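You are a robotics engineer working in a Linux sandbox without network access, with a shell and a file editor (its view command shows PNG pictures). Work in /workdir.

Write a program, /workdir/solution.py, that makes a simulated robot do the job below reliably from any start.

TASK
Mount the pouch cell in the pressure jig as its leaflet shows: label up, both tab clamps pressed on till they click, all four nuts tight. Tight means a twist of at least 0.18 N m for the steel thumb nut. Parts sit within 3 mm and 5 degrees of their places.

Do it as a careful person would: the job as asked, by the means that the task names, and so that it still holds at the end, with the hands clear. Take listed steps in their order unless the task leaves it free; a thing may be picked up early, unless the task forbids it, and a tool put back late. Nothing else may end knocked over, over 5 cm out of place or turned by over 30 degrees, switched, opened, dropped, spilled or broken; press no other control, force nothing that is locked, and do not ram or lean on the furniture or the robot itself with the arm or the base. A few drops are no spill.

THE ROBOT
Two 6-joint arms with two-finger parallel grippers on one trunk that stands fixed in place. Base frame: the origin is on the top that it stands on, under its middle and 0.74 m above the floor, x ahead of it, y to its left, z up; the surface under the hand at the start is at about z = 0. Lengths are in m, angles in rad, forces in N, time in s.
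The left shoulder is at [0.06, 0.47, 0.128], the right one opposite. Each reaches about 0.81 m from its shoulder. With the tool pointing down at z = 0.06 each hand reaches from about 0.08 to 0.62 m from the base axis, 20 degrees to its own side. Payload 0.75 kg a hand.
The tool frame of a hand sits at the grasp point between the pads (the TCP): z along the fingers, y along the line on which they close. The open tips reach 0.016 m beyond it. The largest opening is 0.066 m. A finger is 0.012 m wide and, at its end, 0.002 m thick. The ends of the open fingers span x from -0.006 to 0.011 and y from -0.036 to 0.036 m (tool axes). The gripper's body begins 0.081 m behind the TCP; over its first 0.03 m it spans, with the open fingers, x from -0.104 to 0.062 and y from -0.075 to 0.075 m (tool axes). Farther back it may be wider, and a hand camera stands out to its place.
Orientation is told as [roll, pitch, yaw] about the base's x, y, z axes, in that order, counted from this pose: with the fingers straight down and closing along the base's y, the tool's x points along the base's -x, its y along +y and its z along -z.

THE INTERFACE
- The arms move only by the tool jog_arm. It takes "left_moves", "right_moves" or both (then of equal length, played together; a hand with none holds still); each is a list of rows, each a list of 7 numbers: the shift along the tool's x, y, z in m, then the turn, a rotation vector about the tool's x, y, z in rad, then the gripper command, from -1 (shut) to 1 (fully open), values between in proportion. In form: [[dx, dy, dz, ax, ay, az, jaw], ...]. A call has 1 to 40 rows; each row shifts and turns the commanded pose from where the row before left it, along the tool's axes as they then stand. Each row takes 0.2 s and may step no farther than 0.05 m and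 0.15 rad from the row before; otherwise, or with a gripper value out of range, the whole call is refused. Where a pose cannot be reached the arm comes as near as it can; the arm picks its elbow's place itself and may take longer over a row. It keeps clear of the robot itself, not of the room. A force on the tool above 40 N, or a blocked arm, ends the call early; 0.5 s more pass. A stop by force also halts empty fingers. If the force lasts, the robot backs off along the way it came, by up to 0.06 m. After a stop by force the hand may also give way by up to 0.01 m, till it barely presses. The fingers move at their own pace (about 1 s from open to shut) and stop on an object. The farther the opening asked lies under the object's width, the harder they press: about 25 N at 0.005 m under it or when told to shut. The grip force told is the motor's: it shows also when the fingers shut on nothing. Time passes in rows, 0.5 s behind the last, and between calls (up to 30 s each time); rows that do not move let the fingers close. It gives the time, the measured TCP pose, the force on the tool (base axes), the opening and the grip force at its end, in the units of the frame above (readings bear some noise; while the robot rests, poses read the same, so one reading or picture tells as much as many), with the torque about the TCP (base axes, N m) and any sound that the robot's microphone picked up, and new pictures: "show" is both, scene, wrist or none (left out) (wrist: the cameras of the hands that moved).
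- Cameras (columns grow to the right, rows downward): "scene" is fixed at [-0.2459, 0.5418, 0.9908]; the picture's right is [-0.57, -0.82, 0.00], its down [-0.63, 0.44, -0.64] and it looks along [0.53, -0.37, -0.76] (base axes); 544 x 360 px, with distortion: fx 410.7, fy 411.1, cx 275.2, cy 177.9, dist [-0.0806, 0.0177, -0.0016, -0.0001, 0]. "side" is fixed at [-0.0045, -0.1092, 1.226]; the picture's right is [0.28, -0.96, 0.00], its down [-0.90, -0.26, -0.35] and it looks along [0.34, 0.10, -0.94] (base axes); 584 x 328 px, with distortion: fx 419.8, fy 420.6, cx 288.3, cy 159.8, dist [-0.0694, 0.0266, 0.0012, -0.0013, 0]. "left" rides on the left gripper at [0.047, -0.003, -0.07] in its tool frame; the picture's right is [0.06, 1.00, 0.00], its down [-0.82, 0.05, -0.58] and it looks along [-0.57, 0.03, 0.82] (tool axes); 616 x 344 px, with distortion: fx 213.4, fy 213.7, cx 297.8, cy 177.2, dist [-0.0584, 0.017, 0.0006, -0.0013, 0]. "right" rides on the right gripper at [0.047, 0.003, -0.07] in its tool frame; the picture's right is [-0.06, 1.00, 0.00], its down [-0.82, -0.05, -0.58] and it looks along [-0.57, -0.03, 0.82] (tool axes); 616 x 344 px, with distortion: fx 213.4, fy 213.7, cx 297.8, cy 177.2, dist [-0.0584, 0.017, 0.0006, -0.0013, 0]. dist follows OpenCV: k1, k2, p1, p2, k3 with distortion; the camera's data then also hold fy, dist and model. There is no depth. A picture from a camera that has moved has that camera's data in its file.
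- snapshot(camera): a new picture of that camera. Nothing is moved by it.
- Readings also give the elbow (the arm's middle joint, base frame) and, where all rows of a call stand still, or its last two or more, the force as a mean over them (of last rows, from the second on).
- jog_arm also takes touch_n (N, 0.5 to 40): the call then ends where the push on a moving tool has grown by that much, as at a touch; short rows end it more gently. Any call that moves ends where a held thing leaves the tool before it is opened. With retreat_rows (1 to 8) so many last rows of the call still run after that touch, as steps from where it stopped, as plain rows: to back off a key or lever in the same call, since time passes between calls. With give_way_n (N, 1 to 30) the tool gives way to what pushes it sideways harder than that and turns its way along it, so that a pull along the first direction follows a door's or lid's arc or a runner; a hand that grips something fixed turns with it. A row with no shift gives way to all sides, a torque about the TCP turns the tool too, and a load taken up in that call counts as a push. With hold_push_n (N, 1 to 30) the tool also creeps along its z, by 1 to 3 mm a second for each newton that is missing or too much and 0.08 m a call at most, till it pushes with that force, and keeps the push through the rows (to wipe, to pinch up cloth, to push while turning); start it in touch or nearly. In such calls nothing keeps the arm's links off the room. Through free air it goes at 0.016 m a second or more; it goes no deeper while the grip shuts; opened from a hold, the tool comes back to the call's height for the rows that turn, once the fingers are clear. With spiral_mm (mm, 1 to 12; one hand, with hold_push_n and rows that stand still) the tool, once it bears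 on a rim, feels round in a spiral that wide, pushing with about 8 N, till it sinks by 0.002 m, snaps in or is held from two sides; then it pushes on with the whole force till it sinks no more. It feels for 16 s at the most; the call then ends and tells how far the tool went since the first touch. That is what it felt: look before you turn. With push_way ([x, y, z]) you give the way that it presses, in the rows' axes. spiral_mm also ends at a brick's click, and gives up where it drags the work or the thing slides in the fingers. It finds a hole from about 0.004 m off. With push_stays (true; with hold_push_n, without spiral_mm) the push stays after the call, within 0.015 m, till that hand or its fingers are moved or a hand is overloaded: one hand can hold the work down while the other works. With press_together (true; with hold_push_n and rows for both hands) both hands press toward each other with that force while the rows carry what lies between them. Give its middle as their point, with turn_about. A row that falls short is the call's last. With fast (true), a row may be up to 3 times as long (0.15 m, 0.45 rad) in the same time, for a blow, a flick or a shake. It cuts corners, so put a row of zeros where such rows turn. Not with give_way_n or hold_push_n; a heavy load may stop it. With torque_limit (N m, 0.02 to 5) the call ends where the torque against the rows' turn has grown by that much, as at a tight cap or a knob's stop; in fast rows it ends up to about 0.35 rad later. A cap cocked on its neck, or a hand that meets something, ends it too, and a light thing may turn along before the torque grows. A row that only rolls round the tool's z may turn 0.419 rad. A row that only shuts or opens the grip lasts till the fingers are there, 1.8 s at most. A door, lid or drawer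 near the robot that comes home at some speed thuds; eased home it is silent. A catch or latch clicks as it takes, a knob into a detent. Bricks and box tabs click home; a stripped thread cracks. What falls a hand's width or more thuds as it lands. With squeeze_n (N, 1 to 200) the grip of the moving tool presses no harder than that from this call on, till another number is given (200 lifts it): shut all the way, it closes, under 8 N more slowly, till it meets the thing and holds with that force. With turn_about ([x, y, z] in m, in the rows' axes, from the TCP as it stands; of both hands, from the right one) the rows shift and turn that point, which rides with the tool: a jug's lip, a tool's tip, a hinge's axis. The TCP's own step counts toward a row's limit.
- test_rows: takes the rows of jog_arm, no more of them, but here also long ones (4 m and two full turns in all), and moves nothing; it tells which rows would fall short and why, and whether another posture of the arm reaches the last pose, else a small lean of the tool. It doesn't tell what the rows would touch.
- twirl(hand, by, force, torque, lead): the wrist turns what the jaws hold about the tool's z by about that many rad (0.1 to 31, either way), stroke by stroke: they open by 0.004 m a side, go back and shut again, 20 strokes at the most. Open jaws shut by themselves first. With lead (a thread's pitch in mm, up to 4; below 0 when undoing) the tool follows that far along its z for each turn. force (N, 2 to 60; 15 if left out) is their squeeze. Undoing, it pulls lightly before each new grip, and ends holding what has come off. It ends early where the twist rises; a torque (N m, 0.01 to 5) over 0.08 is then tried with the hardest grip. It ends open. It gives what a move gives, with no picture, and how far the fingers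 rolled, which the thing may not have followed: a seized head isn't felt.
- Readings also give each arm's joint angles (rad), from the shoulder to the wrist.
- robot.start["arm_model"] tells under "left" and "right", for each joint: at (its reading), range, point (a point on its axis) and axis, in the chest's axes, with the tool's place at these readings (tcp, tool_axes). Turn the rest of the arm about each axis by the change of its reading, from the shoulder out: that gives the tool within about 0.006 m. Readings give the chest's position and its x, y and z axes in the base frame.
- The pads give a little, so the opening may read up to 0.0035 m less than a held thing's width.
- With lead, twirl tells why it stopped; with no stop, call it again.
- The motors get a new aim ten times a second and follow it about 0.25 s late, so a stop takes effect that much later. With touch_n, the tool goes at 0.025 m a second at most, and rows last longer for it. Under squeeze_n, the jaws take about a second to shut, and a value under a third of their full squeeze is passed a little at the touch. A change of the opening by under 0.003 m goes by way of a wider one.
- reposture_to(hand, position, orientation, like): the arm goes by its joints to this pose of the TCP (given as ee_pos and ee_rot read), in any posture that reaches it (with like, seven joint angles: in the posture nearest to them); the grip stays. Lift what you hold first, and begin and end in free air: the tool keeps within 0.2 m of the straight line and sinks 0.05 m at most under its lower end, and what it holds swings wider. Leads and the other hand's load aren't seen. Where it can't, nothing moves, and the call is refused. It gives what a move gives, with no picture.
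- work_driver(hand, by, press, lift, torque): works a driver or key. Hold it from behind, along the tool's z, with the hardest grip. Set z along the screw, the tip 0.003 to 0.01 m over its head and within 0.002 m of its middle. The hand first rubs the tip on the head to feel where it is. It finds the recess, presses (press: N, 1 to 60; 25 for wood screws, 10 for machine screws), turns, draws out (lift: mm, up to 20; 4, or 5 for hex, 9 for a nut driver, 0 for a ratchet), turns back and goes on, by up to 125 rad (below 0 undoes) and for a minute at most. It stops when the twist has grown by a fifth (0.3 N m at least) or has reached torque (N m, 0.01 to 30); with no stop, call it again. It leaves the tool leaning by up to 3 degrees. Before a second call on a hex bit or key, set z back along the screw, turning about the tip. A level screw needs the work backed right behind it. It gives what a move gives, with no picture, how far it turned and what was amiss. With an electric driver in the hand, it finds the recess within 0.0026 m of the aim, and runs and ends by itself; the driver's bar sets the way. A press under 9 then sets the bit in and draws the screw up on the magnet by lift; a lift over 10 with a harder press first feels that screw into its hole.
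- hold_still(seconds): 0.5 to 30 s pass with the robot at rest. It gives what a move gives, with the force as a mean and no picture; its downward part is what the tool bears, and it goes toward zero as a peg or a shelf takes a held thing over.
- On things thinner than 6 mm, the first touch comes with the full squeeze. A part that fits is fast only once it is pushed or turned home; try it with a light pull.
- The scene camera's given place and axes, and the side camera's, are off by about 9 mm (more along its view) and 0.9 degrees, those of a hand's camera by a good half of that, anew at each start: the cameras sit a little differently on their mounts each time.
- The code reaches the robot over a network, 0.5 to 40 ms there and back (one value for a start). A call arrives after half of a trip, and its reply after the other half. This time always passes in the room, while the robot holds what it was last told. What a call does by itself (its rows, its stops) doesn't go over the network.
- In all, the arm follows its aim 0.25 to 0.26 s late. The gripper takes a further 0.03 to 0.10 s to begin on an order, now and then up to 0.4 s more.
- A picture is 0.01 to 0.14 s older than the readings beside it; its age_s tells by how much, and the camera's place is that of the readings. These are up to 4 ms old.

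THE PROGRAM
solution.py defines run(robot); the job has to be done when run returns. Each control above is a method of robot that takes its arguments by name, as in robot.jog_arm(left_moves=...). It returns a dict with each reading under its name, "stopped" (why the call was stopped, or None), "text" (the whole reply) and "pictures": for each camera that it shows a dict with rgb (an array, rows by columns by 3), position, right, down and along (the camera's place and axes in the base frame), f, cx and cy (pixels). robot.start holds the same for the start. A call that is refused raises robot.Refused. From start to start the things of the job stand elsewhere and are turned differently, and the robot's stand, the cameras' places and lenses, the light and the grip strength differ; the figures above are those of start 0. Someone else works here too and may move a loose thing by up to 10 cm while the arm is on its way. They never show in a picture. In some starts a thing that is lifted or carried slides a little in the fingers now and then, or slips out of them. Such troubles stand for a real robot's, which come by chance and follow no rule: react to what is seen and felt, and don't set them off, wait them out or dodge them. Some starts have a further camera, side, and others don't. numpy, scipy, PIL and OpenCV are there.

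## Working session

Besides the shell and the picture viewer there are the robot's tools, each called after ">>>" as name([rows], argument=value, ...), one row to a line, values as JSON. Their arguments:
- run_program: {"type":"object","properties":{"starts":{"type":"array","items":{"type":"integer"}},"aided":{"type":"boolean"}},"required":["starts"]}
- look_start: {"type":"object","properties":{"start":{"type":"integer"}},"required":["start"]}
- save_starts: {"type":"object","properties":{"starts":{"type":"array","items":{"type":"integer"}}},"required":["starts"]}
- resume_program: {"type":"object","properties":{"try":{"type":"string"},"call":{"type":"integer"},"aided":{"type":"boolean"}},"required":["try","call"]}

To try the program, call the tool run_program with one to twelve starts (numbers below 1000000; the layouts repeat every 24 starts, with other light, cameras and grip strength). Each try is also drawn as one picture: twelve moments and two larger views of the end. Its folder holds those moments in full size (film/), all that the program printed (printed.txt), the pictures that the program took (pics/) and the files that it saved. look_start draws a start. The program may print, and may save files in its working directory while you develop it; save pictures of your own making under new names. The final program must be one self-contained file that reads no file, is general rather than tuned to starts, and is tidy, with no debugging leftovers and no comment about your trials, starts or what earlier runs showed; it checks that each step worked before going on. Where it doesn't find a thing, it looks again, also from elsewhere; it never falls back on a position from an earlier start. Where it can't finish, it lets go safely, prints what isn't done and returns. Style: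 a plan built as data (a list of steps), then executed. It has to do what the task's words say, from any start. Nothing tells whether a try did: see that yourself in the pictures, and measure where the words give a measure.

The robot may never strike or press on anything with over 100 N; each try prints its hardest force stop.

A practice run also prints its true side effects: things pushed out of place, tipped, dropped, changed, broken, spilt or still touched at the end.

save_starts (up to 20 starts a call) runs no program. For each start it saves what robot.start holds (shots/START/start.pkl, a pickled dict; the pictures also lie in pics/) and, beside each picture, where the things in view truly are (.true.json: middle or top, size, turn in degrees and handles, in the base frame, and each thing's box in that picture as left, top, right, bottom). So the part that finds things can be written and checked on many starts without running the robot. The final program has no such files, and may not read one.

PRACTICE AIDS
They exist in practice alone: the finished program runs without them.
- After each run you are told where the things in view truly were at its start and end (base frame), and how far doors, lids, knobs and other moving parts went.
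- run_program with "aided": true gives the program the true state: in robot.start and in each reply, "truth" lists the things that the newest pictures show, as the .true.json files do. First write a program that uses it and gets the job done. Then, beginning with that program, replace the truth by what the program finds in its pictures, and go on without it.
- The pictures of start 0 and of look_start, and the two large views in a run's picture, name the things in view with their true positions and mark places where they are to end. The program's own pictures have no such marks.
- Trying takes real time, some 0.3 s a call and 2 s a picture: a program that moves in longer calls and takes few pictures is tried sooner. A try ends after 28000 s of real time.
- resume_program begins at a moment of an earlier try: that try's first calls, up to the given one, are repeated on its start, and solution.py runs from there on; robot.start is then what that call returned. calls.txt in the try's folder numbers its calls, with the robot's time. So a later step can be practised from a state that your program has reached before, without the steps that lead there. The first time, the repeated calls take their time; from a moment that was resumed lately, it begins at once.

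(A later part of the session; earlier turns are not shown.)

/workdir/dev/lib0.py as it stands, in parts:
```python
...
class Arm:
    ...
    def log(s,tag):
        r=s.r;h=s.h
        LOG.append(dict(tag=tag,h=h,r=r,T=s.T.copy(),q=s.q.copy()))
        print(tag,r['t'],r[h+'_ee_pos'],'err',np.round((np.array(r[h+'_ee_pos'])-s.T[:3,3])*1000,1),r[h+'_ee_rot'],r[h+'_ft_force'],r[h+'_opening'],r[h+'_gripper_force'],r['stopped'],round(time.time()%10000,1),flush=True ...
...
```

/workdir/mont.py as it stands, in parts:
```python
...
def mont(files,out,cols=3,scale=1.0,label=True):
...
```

```bash
cd /workdir && ls -la . src dev runs && cat src/10_geometry.py
```

```text
.:
total 52
drwxr-xr-x  9 agent agent 4096 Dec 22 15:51 .
drwxr-xr-x 22 root  root  4096 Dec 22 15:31 ..
drwxr-xr-x  2 agent agent 4096 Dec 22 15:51 dev
-rw-r--r--  1 agent agent  707 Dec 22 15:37 mont.py
drwxr-xr-x  2 agent agent 4096 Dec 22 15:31 pics
drwxr-xr-x 23 agent agent 4096 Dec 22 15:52 runs
drwxr-xr-x 26 agent agent 4096 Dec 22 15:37 shots
-rw-r--r--  1 agent agent 5275 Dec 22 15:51 solution.py
drwxr-xr-x  2 agent agent 4096 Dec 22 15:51 src
drwxr-xr-x  3 agent agent 4096 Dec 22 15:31 start0
drwxr-xr-x  2 agent agent 4096 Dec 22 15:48 v

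dev:
total 40
drwxr-xr-x 2 agent agent 4096 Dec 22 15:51 .
drwxr-xr-x 9 agent agent 4096 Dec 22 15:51 ..
-rw-r--r-- 1 agent agent  757 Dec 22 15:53 a1.py
-rw-r--r-- 1 agent agent  402 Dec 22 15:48 a2.py
-rw-r--r-- 1 agent agent 4274 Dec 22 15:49 a3.py
-rw-r--r-- 1 agent agent 1289 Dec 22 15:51 cov.py
-rw-r--r-- 1 agent agent 3895 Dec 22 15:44 lib0.py
-rw-r--r-- 1 agent agent 4320 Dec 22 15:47 sfm.py

runs:
total 92
drwxr-xr-x 23 agent agent 4096 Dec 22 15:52 .
drwxr-xr-x  9 agent agent 4096 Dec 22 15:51 ..
drwxr-xr-x  4 agent agent 4096 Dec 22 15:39 003_start0
drwxr-xr-x  3 agent agent 4096 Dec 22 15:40 004_start9
drwxr-xr-x  4 agent agent 4096 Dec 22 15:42 005_start0
drwxr-xr-x  4 agent agent 4096 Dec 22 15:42 005_start17
drwxr-xr-x  4 agent agent 4096 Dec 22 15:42 005_start23
drwxr-xr-x  4 agent agent 4096 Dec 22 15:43 005_start9
drwxr-xr-x  4 agent agent 4096 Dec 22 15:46 006_start0
drwxr-xr-x  4 agent agent 4096 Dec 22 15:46 006_start16
drwxr-xr-x  4 agent agent 4096 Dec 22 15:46 006_start9
drwxr-xr-x  4 agent agent 4096 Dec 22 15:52 007_start1
drwxr-xr-x  4 agent agent 4096 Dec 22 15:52 007_start13
drwxr-xr-x  4 agent agent 4096 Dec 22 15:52 007_start14
drwxr-xr-x  4 agent agent 4096 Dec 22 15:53 007_start16
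drwxr-xr-x  4 agent agent 4096 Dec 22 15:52 007_start2
drwxr-xr-x  4 agent agent 4096 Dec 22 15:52 007_start20
drwxr-xr-x  4 agent agent 4096 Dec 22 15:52 007_start21
drwxr-xr-x  4 agent agent 4096 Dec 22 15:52 007_start22
drwxr-xr-x  4 agent agent 4096 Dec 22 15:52 007_start3
drwxr-xr-x  4 agent agent 4096 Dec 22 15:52 007_start4
drwxr-xr-x  4 agent agent 4096 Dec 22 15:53 007_start5
drwxr-xr-x  4 agent agent 4096 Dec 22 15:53 007_start6

src:
total 16
drwxr-xr-x 2 agent agent 4096 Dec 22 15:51 .
drwxr-xr-x 9 agent agent 4096 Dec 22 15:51 ..
-rw-r--r-- 1 agent agent 5477 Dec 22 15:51 10_geometry.py
import itertools
from dataclasses import dataclass, field

import cv2
import numpy as np
from scipy import sparse
from scipy.sparse.csgraph import connected_components
from scipy.spatial.transform import Rotation

cv2.setNumThreads(1)

MM = 0.001
DEG = np.pi / 180
HAND = "left"
UP = np.array([0.0, 0.0, 1.0])


class Trouble(Exception):
    """An attempt did not work; the message says what was seen or felt."""


# ---------------------------------------------------------------- geometry

def rot(vector):
    return Rotation.from_rotvec(vector).as_matrix()


def rotvec(matrix):
    return Rotation.from_matrix(matrix).as_rotvec()


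def about(axis, angle):
    """Rotation about the x (0), y (1) or z (2) axis."""
    i, j = (axis + 1) % 3, (axis + 2) % 3
    matrix = np.eye(3)
    matrix[i, i] = matrix[j, j] = np.cos(angle)
    matrix[j, i] = np.sin(angle)
    matrix[i, j] = -matrix[j, i]
    return matrix


def frame(position=(0, 0, 0), rotation=None):
    pose = np.eye(4)
    pose[:3, 3] = position
    if rotation is not None:
        pose[:3, :3] = rotation
    return pose


def inverse(pose):
    return frame(-pose[:3, :3].T @ pose[:3, 3], pose[:3, :3].T)


def carry(pose, points):
    return np.asarray(points) @ pose[:3, :3].T + pose[:3, 3]


def twist(vector):
    """Pose from a shift and a rotation vector."""
    return frame(vector[:3], rot(vector[3:]))


def untwist(pose):
    return np.r_[pose[:3, 3], rotvec(pose[:3, :3])]


def shifted(pose, offset):
    return frame(pose[:3, 3] + offset, pose[:3, :3])


def length(vectors):
    return np.linalg.norm(vectors, axis=-1)


def unit(vectors):
    return vectors / np.maximum(length(vectors), 1e-12)[..., None]


def wrap(angle):
    return (angle + np.pi) % (2 * np.pi) - np.pi


def lean(pose):
    """Angle between a pose's z axis and the vertical, whichever way up."""
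    return np.arccos(min(1.0, abs(pose[2, 2])))


def pointing_down(position, yaw, pitch=0.0, roll=0.0):
    """Tool pose whose camera faces `yaw`; a positive pitch swings the tips that way."""
    return frame(position, about(2, yaw) @ about(0, roll) @ about(1, np.pi - pitch))


class Kinematics:
    """The arm as a waist, two links and a spherical wrist."""

    JOINTS = [0, 1, 3, 4, 5, 6]

    def __init__(self, start):
        model = start["arm_model"][HAND]
        points, axes, at, self.limits = (
            np.array(model[key])[self.JOINTS] for key in ("point", "axis", "at", "range"))
        self.sense = np.sign(axes[0, 2])
        self.shoulder = points[1] + start["chest position"]
        upper = about(2, -self.sense * at[0]) @ (points[2] - points[1])
        self.crank = np.arctan2(upper[0], upper[2]) - at[1]
        self.upper = length(upper)
        self.fore = length(points[4] - points[2])
        self.hand = length(model["tcp"] - points[4])

    def forward(self, q):
        waist = about(2, self.sense * q[0])
        fore = waist @ about(1, q[1] + q[2])
        tool = fore @ about(2, self.sense * q[3]) @ about(1, q[4]) @ about(2, self.sense * q[5])
        upper = waist @ about(1, q[1] + self.crank)
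        reach = self.upper * upper[:, 2] + self.fore * fore[:, 2] + self.hand * tool[:, 2]
        return frame(self.shoulder + reach, tool)

    def solve(self, pose, margin=0.12):
        """Joint angles for a tool pose, elbow up, or None if it is out of reach."""
        wrist = pose[:3, 3] - self.hand * pose[:3, 2] - self.shoulder
        cosine = (wrist @ wrist - self.upper ** 2 - self.fore ** 2) / (2 * self.upper * self.fore)
        if abs(cosine) > np.cos(0.2):
            return None
        bend = np.arccos(cosine)
        swing = np.arctan2(np.hypot(*wrist[:2]), wrist[2]) - np.arctan2(
            self.fore * np.sin(bend), self.upper + self.fore * cosine)
        waist = np.arctan2(wrist[1], wrist[0])
        rest = (about(2, waist) @ about(1, swing + bend)).T @ pose[:3, :3]
        q = np.array([self.sense * waist, swing - self.crank, bend + self.crank,
                      self.sense * np.arctan2(rest[1, 2], rest[0, 2]),
                      np.arccos(np.clip(rest[2, 2], -1, 1)),
                      self.sense * np.arctan2(rest[2, 1], -rest[2, 0])])
        inside = (q > self.limits[:, 0] + margin) & (q < self.limits[:, 1] - margin)
        return q if inside.all() and q[4] > 0.25 and abs(q[3]) < 1.6 else None

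    def jacobian(self, q):
        pose = self.forward(q)
        columns = []
        for step in 1e-5 * np.eye(6):
            moved = self.forward(q + step)
            spin = moved[:3, :3] @ pose[:3, :3].T
            columns.append([*(moved - pose)[:3, 3], spin[2, 1], spin[0, 2], spin[1, 0]])
        return np.array(columns).T / 1e-5

    def read(self, reply):
        """Joint angles from a reply, sharpened by its more finely given tool pose."""
        q = np.array(reply[HAND + "_joint angles"])[self.JOINTS]
        pose = self.forward(q)
        told = Rotation.from_euler("xyz", reply[HAND + "_ee_rot"]).as_matrix() @ about(1, np.pi)
        weight = np.array([5, 5, 5, 1, 1, 1])
        miss = weight * np.r_[reply[HAND + "_ee_pos"] - pose[:3, 3], rotvec(told @ pose[:3, :3].T)]
        slope = weight[:, None] * self.jacobian(q)
        return q + np.linalg.solve(slope.T @ slope + np.eye(6), slope.T @ miss)

    def bearing(self, position):
        return np.arctan2(position[1] - self.shoulder[1], position[0] - self.shoulder[0])

    def distance(self, position):
        return length(position[:2] - self.shoulder[:2])
```

```bash
cd /workdir && cat dev/lib0.py && cat solution.py | tail -80 && cat dev/sfm.py && cat dev/a3.py
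```

```text
import numpy as np, pickle, time, os
from scipy.spatial.transform import Rotation as Rot
R0=np.diag([-1.,1,-1])
def rv(v): return Rot.from_rotvec(v).as_matrix()
def lg(R): return Rot.from_matrix(R).as_rotvec()
def Rz(a): return rv([0,0,a])
def Ry(a): return rv([0,a,0])
def TF(R,p):
    T=np.eye(4);T[:3,:3]=R;T[:3,3]=p;return T
def pose(r,h):
    return TF(Rot.from_euler('xyz',r[h+'_ee_rot']).as_matrix()@R0,r[h+'_ee_pos'])
def down(p,yaw,tilt=0):
    return TF(Rz(yaw)@Ry(-tilt)@R0,p)
IDX=[0,1,3,4,5,6]
class Kin:
    def __init__(s,start,h):
        m=start['arm_model'][h]; c=np.array([0,0,0.128])
        s.at=np.array(m['at'])[IDX]; s.rng=np.array(m['range'])[IDX]
        s.pt=np.array(m['point'])[IDX]+c; s.ax=np.array(m['axis'])[IDX]; s.ax/=np.linalg.norm(s.ax,axis=1)[:,None]
        s.T0=TF(Rot.from_matrix(np.array(m['tool_axes']).T).as_matrix(),np.array(m['tcp'])+c)
        s.sh=s.pt[1]; s.sign=np.sign(s.ax[0,2])
    def fk(s,q,jac=False):
        T=np.eye(4);A=[];P=[]
        Rs=Rot.from_rotvec(s.ax*(q-s.at)[:,None]).as_matrix()
        for i in range(6):
            A.append(T[:3,:3]@s.ax[i]);P.append(T[:3,:3]@s.pt[i]+T[:3,3])
            T=T@TF(Rs[i],s.pt[i]-Rs[i]@s.pt[i])
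        T=T@s.T0
        if not jac: return T
        A=np.array(A);return T,np.vstack([np.cross(A,T[:3,3]-np.array(P)).T,A.T])
    def ik(s,T,q=None):
        if q is None:
            w=T[:3,3]-0.2*T[:3,2]-s.sh; az=np.arctan2(w[1],w[0])
            q=np.array([s.sign*az,0.1,1.6,0,1.3,0.]); R=s.fk(q)[:3,:3]
            R=Rot.align_vectors([T[:3,2]],[R[:,2]])[0].as_matrix()@R
            q[5]=s.sign*lg(R.T@T[:3,:3])[2]
        q=np.array(q,float)
        for _ in range(60):
            F,J=s.fk(q,True); e=np.r_[T[:3,3]-F[:3,3],lg(T[:3,:3]@F[:3,:3].T)]
            if np.abs(e).max()<1e-6:
                return q if (q>s.rng[:,0]+0.08).all() and (q<s.rng[:,1]-0.08).all() and q[2]>0.35 else None
            d=np.linalg.solve(J.T@J+1e-6*np.eye(6),J.T@e); q+=d*min(1,0.3/np.abs(d).max())
        return None
LOG=[]
OUT=open('log.txt','w') if os.path.exists('.link') else None
class Arm:
    def __init__(s,robot,h):
        s.robot,s.h=robot,h; s.r=robot.start; s.k=Kin(robot.start,h)
        s.T=pose(s.r,h); s.jaw=1; s.q=s.k.ik(s.T,np.array(s.r[h+'_joint angles'])[IDX])
    def row(s,T):
        D=np.linalg.inv(s.T)@T; s.T=T
        return [*map(float,D[:3,3]),*map(float,lg(D[:3,:3])),s.jaw]
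    def rows(s,targets,step=0.045,turn=0.4):
        rows=[]
        for T in targets:
            q=s.k.ik(T) if T.ndim==2 else T
            if q is None: print('unreachable',T[:3,3].round(3),file=OUT); continue
            for n in range(1,99):
                Ts=[s.T]+[s.k.fk(s.q+(q-s.q)*(i+1)/n) for i in range(n)]
                if all(np.linalg.norm(a[:3,3]-b[:3,3])<step and np.linalg.norm(lg(a[:3,:3].T@b[:3,:3]))<turn for a,b in zip(Ts,Ts[1:])): break
            rows+=[s.row(t) for t in Ts[1:]]; s.q=q
        return rows
    def jog(s,rows,tag='',**k):
        show=k.pop('show',None)
        for i in range(0,len(rows),40):
            kk=dict(k)
            if show and i+40>=len(rows): kk['show']=show
            s.r=s.robot.jog_arm(**{s.h+'_moves':rows[i:i+40]},**kk)
        s.log(tag)
        if s.r['stopped']:
            s.T=pose(s.r,s.h); s.q=np.array(s.r[s.h+'_joint angles'])[IDX]
        return s.r
    def log(s,tag):
        r=s.r;h=s.h
        LOG.append(dict(tag=tag,h=h,r=r,T=s.T.copy(),q=s.q.copy()))
        print(tag,r['t'],r[h+'_ee_pos'],'err',np.round((np.array(r[h+'_ee_pos'])-s.T[:3,3])*1000,1),r[h+'_ee_rot'],r[h+'_ft_force'],r[h+'_opening'],r[h+'_gripper_force'],r['stopped'],round(time.time()%10000,1),flush=True,file=OUT)
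    def go(s,*targets,tag='',still=0,**k):
        rows=s.rows(targets)
        k.setdefault('fast',True)
        if rows: return s.jog(rows+[[0,0,0,0,0,0,s.jaw]]*still,tag,**k)
def save(): pickle.dump(LOG,open('log.pkl','wb'))
        s.sh=s.pt[1]; s.sign=np.sign(s.ax[0,2])
    def fk(s,q,jac=False):
        T=np.eye(4);A=[];P=[]
        Rs=Rot.from_rotvec(s.ax*(q-s.at)[:,None]).as_matrix()
        for i in range(6):
            A.append(T[:3,:3]@s.ax[i]);P.append(T[:3,:3]@s.pt[i]+T[:3,3])
            T=T@TF(Rs[i],s.pt[i]-Rs[i]@s.pt[i])
        T=T@s.T0
        if not jac: return T
        A=np.array(A);return T,np.vstack([np.cross(A,T[:3,3]-np.array(P)).T,A.T])
    def ik(s,T,q=None):
        if q is None:
            w=T[:3,3]-0.2*T[:3,2]-s.sh; az=np.arctan2(w[1],w[0])
            q=np.array([s.sign*az,0.1,1.6,0,1.3,0.]); R=s.fk(q)[:3,:3]
            R=Rot.align_vectors([T[:3,2]],[R[:,2]])[0].as_matrix()@R
            q[5]=s.sign*lg(R.T@T[:3,:3])[2]
        q=np.array(q,float)
        for _ in range(60):
            F,J=s.fk(q,True); e=np.r_[T[:3,3]-F[:3,3],lg(T[:3,:3]@F[:3,:3].T)]
            if np.abs(e).max()<1e-6:
                return q if (q>s.rng[:,0]+0.08).all() and (q<s.rng[:,1]-0.08).all() and q[2]>0.35 else None
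            d=np.linalg.solve(J.T@J+1e-6*np.eye(6),J.T@e); q+=d*min(1,0.3/np.abs(d).max())
        return None
LOG=[]
OUT=open('log.txt','w') if os.path.exists('.link') else None
class Arm:
    def __init__(s,robot,h):
        s.robot,s.h=robot,h; s.r=robot.start; s.k=Kin(robot.start,h)
        s.T=pose(s.r,h); s.jaw=1; s.q=s.k.ik(s.T,np.array(s.r[h+'_joint angles'])[IDX])
    def row(s,T):
        D=np.linalg.inv(s.T)@T; s.T=T
        return [*map(float,D[:3,3]),*map(float,lg(D[:3,:3])),s.jaw]
    def rows(s,targets,step=0.045,turn=0.4):
        rows=[]
        for T in targets:
            q=s.k.ik(T) if T.ndim==2 else T
            if q is None: print('unreachable',T[:3,3].round(3),file=OUT); continue
            for n in range(1,99):
                Ts=[s.T]+[s.k.fk(s.q+(q-s.q)*(i+1)/n) for i in range(n)]
                if all(np.linalg.norm(a[:3,3]-b[:3,3])<step and np.linalg.norm(lg(a[:3,:3].T@b[:3,:3]))<turn for a,b in zip(Ts,Ts[1:])): break
            rows+=[s.row(t) for t in Ts[1:]]; s.q=q
        return rows
    def jog(s,rows,tag='',**k):
        show=k.pop('show',None)
        for i in range(0,len(rows),40):
            kk=dict(k)
            if show and i+40>=len(rows): kk['show']=show
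            s.r=s.robot.jog_arm(**{s.h+'_moves':rows[i:i+40]},**kk)
        s.log(tag)
        if s.r['stopped']:
            s.T=pose(s.r,s.h); s.q=np.array(s.r[s.h+'_joint angles'])[IDX]
        return s.r
    def log(s,tag):
        r=s.r;h=s.h
        LOG.append(dict(tag=tag,h=h,r=r,T=s.T.copy(),q=s.q.copy()))
        print(tag,r['t'],r[h+'_ee_pos'],'err',np.round((np.array(r[h+'_ee_pos'])-s.T[:3,3])*1000,1),r[h+'_ee_rot'],r[h+'_ft_force'],r[h+'_opening'],r[h+'_gripper_force'],r['stopped'],round(time.time()%10000,1),flush=True,file=OUT)
    def go(s,*targets,tag='',still=0,**k):
        rows=s.rows(targets)
        k.setdefault('fast',True)
        if rows: return s.jog(rows+[[0,0,0,0,0,0,s.jaw]]*still,tag,**k)
def save(): pickle.dump(LOG,open('log.pkl','wb'))
def run(robot):
    A=Arm(robot,'left'); A.log('start')
    sh=np.array([0.06,0.47])
    A.r=robot.reposture_to(hand='left',position=A.r['left_ee_pos'],orientation=A.r['left_ee_rot'],like=A.r['left_joint angles']);A.log('repost')
    S=[(-0.05,0.42,0.22,0,-0.2,0),(-0.2,0.22,0.2,-0.3,-0.45,0),(-0.75,0.22,0.22,0,-0.45,0),(-1.3,0.22,0.2,-0.2,-0.4,0),(-1.3,0.42,0.2,0.0,-0.25,0),(-1.1,0.50,0.2,0.0,-0.1,0),(-0.82,0.54,0.2,0,0.08,0),(-0.45,0.46,0.22,0,-0.2,0),(-0.8,0.36,0.3,0,-0.15,0),
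(-1.0,0.5,0.18,1.2,-0.1,-0.25),(-0.7,0.42,0.2,2.7,-0.1,0),(-0.75,0.34,0.17,1.2,-0.2,0.3),(-0.5,0.45,0.18,-1.3,-0.1,0.25),(-0.75,0.42,0.2,-2.2,-0.1,0)]
    for a,r,z,t,p,ro in S:
        A.go(TF(Rz(a+t)@rv([ro,0,0])@Ry(np.pi-p),[.06+r*np.cos(a),.47+r*np.sin(a),z]),tag='survey',still=1,show='wrist')
    c=np.array([t for t in robot.start['truth'] if t['name']=='jig base'][0]['centre'])*[1,1,0];a0=np.arctan2(c[1]-.47,c[0]-.06)
    for da in (-2.1,0,2.1):
        a=a0+da; u=np.array([np.cos(a),np.sin(a),0])
        A.go(down(c+u*0.0+[0,0,0.145],a,-0.1),tag='jig',still=1,show='wrist')
    rng=np.random.default_rng(0)
    A.go(down([0.3,0.21,0.17],-0.8)); q0=A.q.copy()
    for i in range(16):
        A.go(q0+rng.normal(0,0.02,6),tag='fric',still=1,fast=False)
    for i in range(3):
        A.go(q0+0.025,tag='fric',still=1,fast=False);A.go(q0-0.025,tag='fric',still=1,fast=False)
    save()
import sys; sys.path.insert(0,'dev')
from lib0 import *
import cv2, scipy.sparse as sp
from scipy.sparse.linalg import spsolve
from scipy.sparse.csgraph import connected_components
np.set_printoptions(precision=1,suppress=True,linewidth=170)
X=lambda v:TF(rv(v[3:]),v[:3])
def camT(p): return TF(Rot.from_matrix(np.array([p['right'],p['down'],p['along']]).T).as_matrix(),p['position'])
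def Kof(p): return np.array([[p['f'],0,p['cx']],[0,p['fy'],p['cy']],[0,0,1]])
def fmask(shape):
    m=np.full(shape[:2],255,np.uint8)
    cv2.fillPoly(m,[np.array([[0,175],[225,122],[232,160],[150,344],[0,344]]),np.array([[616,210],[368,130],[355,165],[425,344],[616,344]])],0)
    return m
def tri(Cs,xs):
    A=np.zeros((3,3));b=np.zeros(3)
    for C,x in zip(Cs,xs):
        d=C[:3,:3]@np.r_[x,1];d/=np.linalg.norm(d);M=np.eye(3)-np.outer(d,d);A+=M;b+=M@C[:3,3]
    A[2,2]+=1e-3
    return np.linalg.solve(A,b)
def solve(name,h='left'):
    L=[l for l in pickle.load(open(f'runs/{name}/log.pkl','rb')) if h in l['r']['pictures'] and l['h']==h and l['r'][h+'_opening']>0.06]
    sift=cv2.SIFT_create(contrastThreshold=0.02,enable_precise_upscale=True); F=[]
    for l in L:
        p=l['r']['pictures'][h]; g=cv2.cvtColor(p['rgb'],cv2.COLOR_RGB2GRAY)
        k,d=sift.detectAndCompute(g,fmask(g.shape))
        x=cv2.undistortPoints(np.array([a.pt for a in k])[:,None],Kof(p),p['dist'])[:,0]
        F.append((x,np.sqrt(d/d.sum(1,keepdims=True))))
    C0=[camT(l['r']['pictures'][h]) for l in L]; n=len(L)
    off=np.cumsum([0]+[len(f[0]) for f in F]); E=[]
    for i in range(n):
        for j in range(i):
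            S=F[i][1]@F[j][1].T; a=np.arange(len(S)); b=S.argmax(1); D=np.sqrt(np.maximum(2-2*np.sort(S,1)[:,-2:],0))
            ok=(S.argmax(0)[b]==a)&(D[:,1]<0.78*D[:,0]); a,b=a[ok],b[ok]
            if len(a)<10: continue
            def gp(C,x):
                d=np.c_[x,np.ones(len(x))]@C[:3,:3].T;return C[:3,3]+d*((0.015-C[2,3])/d[:,2])[:,None]
            ok=np.linalg.norm(gp(C0[i],F[i][0][a])-gp(C0[j],F[j][0][b]),axis=1)<0.15; a,b=a[ok],b[ok]
            if len(a)<10: continue
            _,m=cv2.findEssentialMat(F[i][0][a],F[j][0][b],np.eye(3),cv2.RANSAC,0.999,0.7/213)
            if m is None or m.sum()<10: continue
            m=m.ravel()>0;E+=list(zip(a[m]+off[i],b[m]+off[j]))
    E=np.array(E);_,lab=connected_components(sp.coo_matrix((np.ones(len(E)),E.T),shape=(off[-1],)*2),directed=False)
    view=np.repeat(np.arange(n),np.diff(off));xy=np.vstack([f[0] for f in F])
    P=[];O=[]
    for t in np.flatnonzero(np.bincount(lab)>=3):
        i=np.flatnonzero(lab==t)
        if len(set(view[i]))<0.8*len(i): continue
        p=tri([C0[v] for v in view[i]],xy[i])
        if np.abs(p-[0.4,0.2,0.05]).max()>0.7: continue
        O+=[(len(P),k) for k in i];P.append(p)
    P=np.array(P);pi,k=np.array(O).T;vi=view[k];x=xy[k];C=np.array(C0)
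    for it in range(40):
        R=C[vi,:3,:3];d=P[pi]-C[vi,:3,3];Y=np.einsum('nji,nj->ni',R,d);z=np.maximum(Y[:,2],0.03)
        r=(Y[:,:2]/z[:,None]-x)*213
        Jp=np.zeros((len(x),2,3));Jp[:,0,0]=Jp[:,1,1]=1/z;Jp[:,:,2]=-Y[:,:2]/z[:,None]**2;Jp=213*Jp@R.transpose(0,2,1)
        Jc=np.concatenate([-Jp,np.cross(Jp,d[:,None])],2)
        s=max(0.4,10*0.8**it);w=1/np.sqrt(1+(r**2).sum(1)/s**2)/s
        if it>25: w*=np.linalg.norm(r,axis=1)<1.5
        rows=np.arange(2*len(x)).reshape(-1,2,1)+np.zeros(9,int)
        cols=np.concatenate([6*vi[:,None]+np.arange(6),6*n+3*pi[:,None]+np.arange(3)],1)[:,None]+np.zeros((2,1),int)
        J=sp.csr_matrix(((np.concatenate([Jc,Jp],2)*w[:,None,None]).ravel(),(rows.ravel(),cols.ravel())),shape=(2*len(x),6*n+P.size))
        dev=np.array([np.r_[c[:3,3]-c0[:3,3],lg(c[:3,:3]@c0[:3,:3].T)] for c,c0 in zip(C,C0)])
        pw=np.r_[np.tile([1/.01]*3+[1/.07]*3,n),np.full(P.size,3.)]**2
        st=spsolve((J.T@J+sp.diags(pw)).tocsc(),-J.T@(r*w[:,None]).ravel()-pw*np.r_[dev.ravel(),np.zeros(P.size)])
        for v in range(n): C[v,:3,3]+=st[6*v:6*v+3];C[v,:3,:3]=rv(st[6*v+3:6*v+6])@C[v,:3,:3]
        P+=st[6*n:].reshape(-1,3)
    e=np.linalg.norm(r,axis=1);cnt=np.bincount(vi[e<1],minlength=n)
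    print(name,len(P),len(x),np.median(e),cnt)
    pickle.dump(dict(L=L,C=C,C0=C0,P=P,cnt=cnt,vi=vi[e<1],pi=pi[e<1],x=x[e<1]),open(f'v/sfm_{name}.pkl','wb'))
if __name__=='__main__':
    for a in sys.argv[1:]: solve(a)
from sfm import *
H=X(np.array([47.29,-2.81,-70.07,-489.9,-461.9,1459.5])/1000)
G=dict(off=[0.05]*6,he=[.005]*3+[.01]*3,sag=[.05]*6,base=[.003]*3+[.01]*3,link=([.002]*3+[.01]*3)*5,gain=[.02]*6,ecc=[.02]*12,back=[.01]*6,intr=[.02,.02,.02,.02],view=None)
def run(name,groups,show=True):
    d=pickle.load(open(f'v/sfm_{name}.pkl','rb'));L=d['L'];k=Kin(L[0]['r'],'left');n=len(L)
    Q=np.array([k.ik(c@np.linalg.inv(H),np.array(l['r']['left_joint angles'])[IDX]) for c,l in zip(d['C0'],L)])
    SG=np.zeros((n,6))
    for i in range(1,n): SG[i]=np.where(abs(Q[i]-Q[i-1])>0.015,np.sign(Q[i]-Q[i-1]),SG[i-1])
    TG=[]
    for q in Q:
        T=np.eye(4);A=[];P=[];M=[]
        com=[k.pt[0],(k.pt[1]+2*k.pt[2])/3,(k.pt[2]+k.pt[3])/2,(k.pt[3]+k.pt[4])/2,k.pt[4]+0.05*k.T0[:3,2],k.T0[:3,3]-0.11*k.T0[:3,2]];m=[0,.8,.32,.41,.11,.6]
        for i in range(6):
            A.append(T[:3,:3]@k.ax[i]);P.append(T[:3,:3]@k.pt[i]+T[:3,3]);R=rv(k.ax[i]*(q[i]-k.at[i]));T=T@TF(R,k.pt[i]-R@k.pt[i]);M.append(T[:3,:3]@com[i]+T[:3,3])
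        TG.append([sum(A[i]@np.cross(M[j]-P[i],[0,0,-9.81*m[j]]) for j in range(i,6)) for i in range(6)])
    TG=np.array(TG)
    sig={g:np.array(G[g] if g!='view' else ([.0005]*3+[.002]*3)*n) for g in groups};sl={};o=0
    for g in groups: sl[g]=slice(o,o+len(sig[g]));o+=len(sig[g])
    sg=np.concatenate([sig[g] for g in groups])
    def cams(th):
        v={g:th[sl[g]] for g in groups};q=Q+v['off']
        if 'sag' in v:q=q+TG*v['sag']
        if 'gain' in v:q=q+(Q-Q.mean(0))*v['gain']
        if 'ecc' in v:q=q+np.sin(Q)*v['ecc'][:6]+np.cos(Q)*v['ecc'][6:]
        if 'back' in v:q=q-SG*v['back']
        T=np.tile(X(v['base']) if 'base' in v else np.eye(4),(n,1,1))
        for i in range(6):
            R=rv(k.ax[i]*(q[:,i]-k.at[i])[:,None]);M=np.tile(np.eye(4),(n,1,1));M[:,:3,:3]=R;M[:,:3,3]=k.pt[i]-R@k.pt[i]
            if i and 'link' in v:
                e=v['link'][6*i-6:6*i];R=rv(e[3:]);T=T@TF(R,k.pt[i]-R@k.pt[i]+e[:3])
            T=T@M
        T=T@k.T0@H@X(v['he'])
        if 'view' in v:
            e=v['view'].reshape(n,6);T[:,:3,3]+=e[:,:3];T[:,:3,:3]=rv(e[:,3:])@T[:,:3,:3]
        return T
    vi,pi,x0=d['vi'],d['pi'],d['x'];ok=(np.bincount(pi)[pi]>=3)&(d['cnt'][vi]>12);vi,pi,x0=vi[ok],pi[ok],x0[ok];P=d['P'].copy();th=np.zeros(o)
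    for it in range(14):
        C=cams(th);Jt=np.zeros((n,6,o))
        for a in range(o):
            t=th.copy();t[a]+=1e-5;C2=cams(t);Jt[:,:,a]=np.c_[C2[:,:3,3]-C[:,:3,3],lg(C2[:,:3,:3]@C[:,:3,:3].transpose(0,2,1))]/1e-5
        R=C[vi,:3,:3];dd=P[pi]-C[vi,:3,3];Y=np.einsum('nji,nj->ni',R,dd);z=np.maximum(Y[:,2],0.03)
        B=np.stack([x0,x0*0+[1,0],x0*0+[0,1],x0*(x0**2).sum(1)[:,None]],2);x=x0+(B@th[sl['intr']] if 'intr' in sl else 0)
        r=(Y[:,:2]/z[:,None]-x)*213
        Jp=np.zeros((len(x),2,3));Jp[:,0,0]=Jp[:,1,1]=1/z;Jp[:,:,2]=-Y[:,:2]/z[:,None]**2;Jp=213*Jp@R.transpose(0,2,1)
        Jc=np.concatenate([-Jp,np.cross(Jp,dd[:,None])],2)@Jt[vi]
        if 'intr' in sl: Jc[:,:,sl['intr']]=-213*B
        s=max(0.5,10*0.6**it);w=1/np.sqrt(1+(r**2).sum(1)/s**2)/s
        rows=np.arange(2*len(x)).reshape(-1,2,1)+np.zeros(3,int);cols=(3*pi[:,None]+np.arange(3))[:,None]+np.zeros((2,1),int)
        J=sp.hstack([sp.csr_matrix((Jc*w[:,None,None]).reshape(-1,o)),sp.csr_matrix(((Jp*w[:,None,None]).ravel(),(rows.ravel(),cols.ravel())),shape=(2*len(x),P.size))]).tocsr()
        pw=np.r_[1/sg,np.full(P.size,1.)]**2;A=(J.T@J).toarray()+np.diag(pw)
        st=np.linalg.solve(A,-J.T@(r*w[:,None]).ravel()-pw*np.r_[th,np.zeros(P.size)]);th+=st[:o];P+=st[o:].reshape(-1,3)
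    e=np.linalg.norm(r,axis=1);print(name,groups,'med %.3f cost %.0f'%(np.median(e),np.log(1+e**2/.25).sum()+((th/sg)**2).sum()))
    if show:
        sd=np.sqrt(np.diag(np.linalg.inv(A))[:o])
        for g in groups:
            if g=='view': print(g,th[sl[g]].reshape(-1,6)[d['cnt']>30].std(0)*1000)
            else: print('  ',g,th[sl[g]]*1000,'+-',sd[sl[g]]*1000)
    return d,C,P,th
if __name__=='__main__':
    b=['off','he']
    for g in (b,b+['sag'],b+['sag','link'],b+['sag','gain'],b+['sag','ecc'],b+['sag','back'],b+['sag','intr'],b+['sag','view'],b+['sag','link','gain','ecc','back','intr']): run('006_start9',g,False)
    for s in (0,9,16): run(f'006_start{s}',b+['sag','back','gain','intr'])
```

```bash
cd /workdir && cat mont.py && python -c "
import pickle,cv2,numpy as np
from mont import mont
L=pickle.load(open('runs/006_start9/log.pkl','rb'))
from collections import Counter
print(Counter(l['tag'] for l in L))
ims=[l['r']['pictures']['left']['rgb'][:,:,::-1] for l in L if l['tag']=='jig']
mont(ims[:6],'v/a.png',2,1.5)
mont(ims[6:12],'v/b.png',2,1.5)
print(L[0]['r']['truth'][:3])
print(L[0]['r'].keys())
"
```

```text
import sys,cv2,numpy as np
def mont(files,out,cols=3,scale=1.0,label=True):
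    ims=[cv2.imread(f) if isinstance(f,str) else f for f in files]
    ims=[cv2.resize(i,None,fx=scale,fy=scale,interpolation=cv2.INTER_CUBIC) for i in ims]
    h=max(i.shape[0] for i in ims);w=max(i.shape[1] for i in ims)
    rows=(len(ims)+cols-1)//cols
    M=np.zeros((rows*h,cols*w,3),np.uint8)
    for k,i in enumerate(ims):
        r,c=divmod(k,cols);M[r*h:r*h+i.shape[0],c*w:c*w+i.shape[1]]=i
        if label and isinstance(files[k],str): cv2.putText(M,files[k][-28:],(c*w+3,r*h+12),0,0.4,(0,255,255),1)
    cv2.imwrite(out,M)
if __name__=='__main__':
    mont(sys.argv[4:],sys.argv[1],int(sys.argv[2]),float(sys.argv[3]))
Counter({'fric': 30, 'jig': 14, 'survey': 12, 'red tab clamp': 8, '': 7, 'black tab clamp': 7, 'jaw': 5, 'pressure plate': 4, 'black top plate': 4, 'silicone pad': 4, 'start': 1})
[{'name': 'jig base', 'centre': [0.298, 0.21, 0.056], 'size': [0.13, 0.135, 0.099], 'yaw': -90.0, 'tilt': 0, 'foot_top_z': [0.006, 0.105]}, {'name': 'silicone pad', 'centre': [0.19, 0.428, 0.008], 'size': [0.05, 0.06, 0.008], 'yaw': -172.0, 'tilt': 7, 'foot_top_z': [0.0, 0.015]}, {'name': 'silicone pad', 'centre': [0.309, 0.441, 0.01], 'size': [0.05, 0.06, 0.008], 'yaw': 99.0, 'tilt': 0, 'foot_top_z': [0.006, 0.014]}]
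dict_keys(['stopped', 'text', 't', 'left_ee_pos', 'left_ee_rot', 'left_ft_force', 'left_torque', 'left_opening', 'left_gripper_force', 'left_joint angles', 'left_elbow', 'right_ee_pos', 'right_ee_rot', 'right_ft_force', 'right_torque', 'right_opening', 'right_gripper_force', 'right_joint angles', 'right_elbow', 'chest position', 'chest axes', 'truth', 'pictures', 'arm_model'])
```

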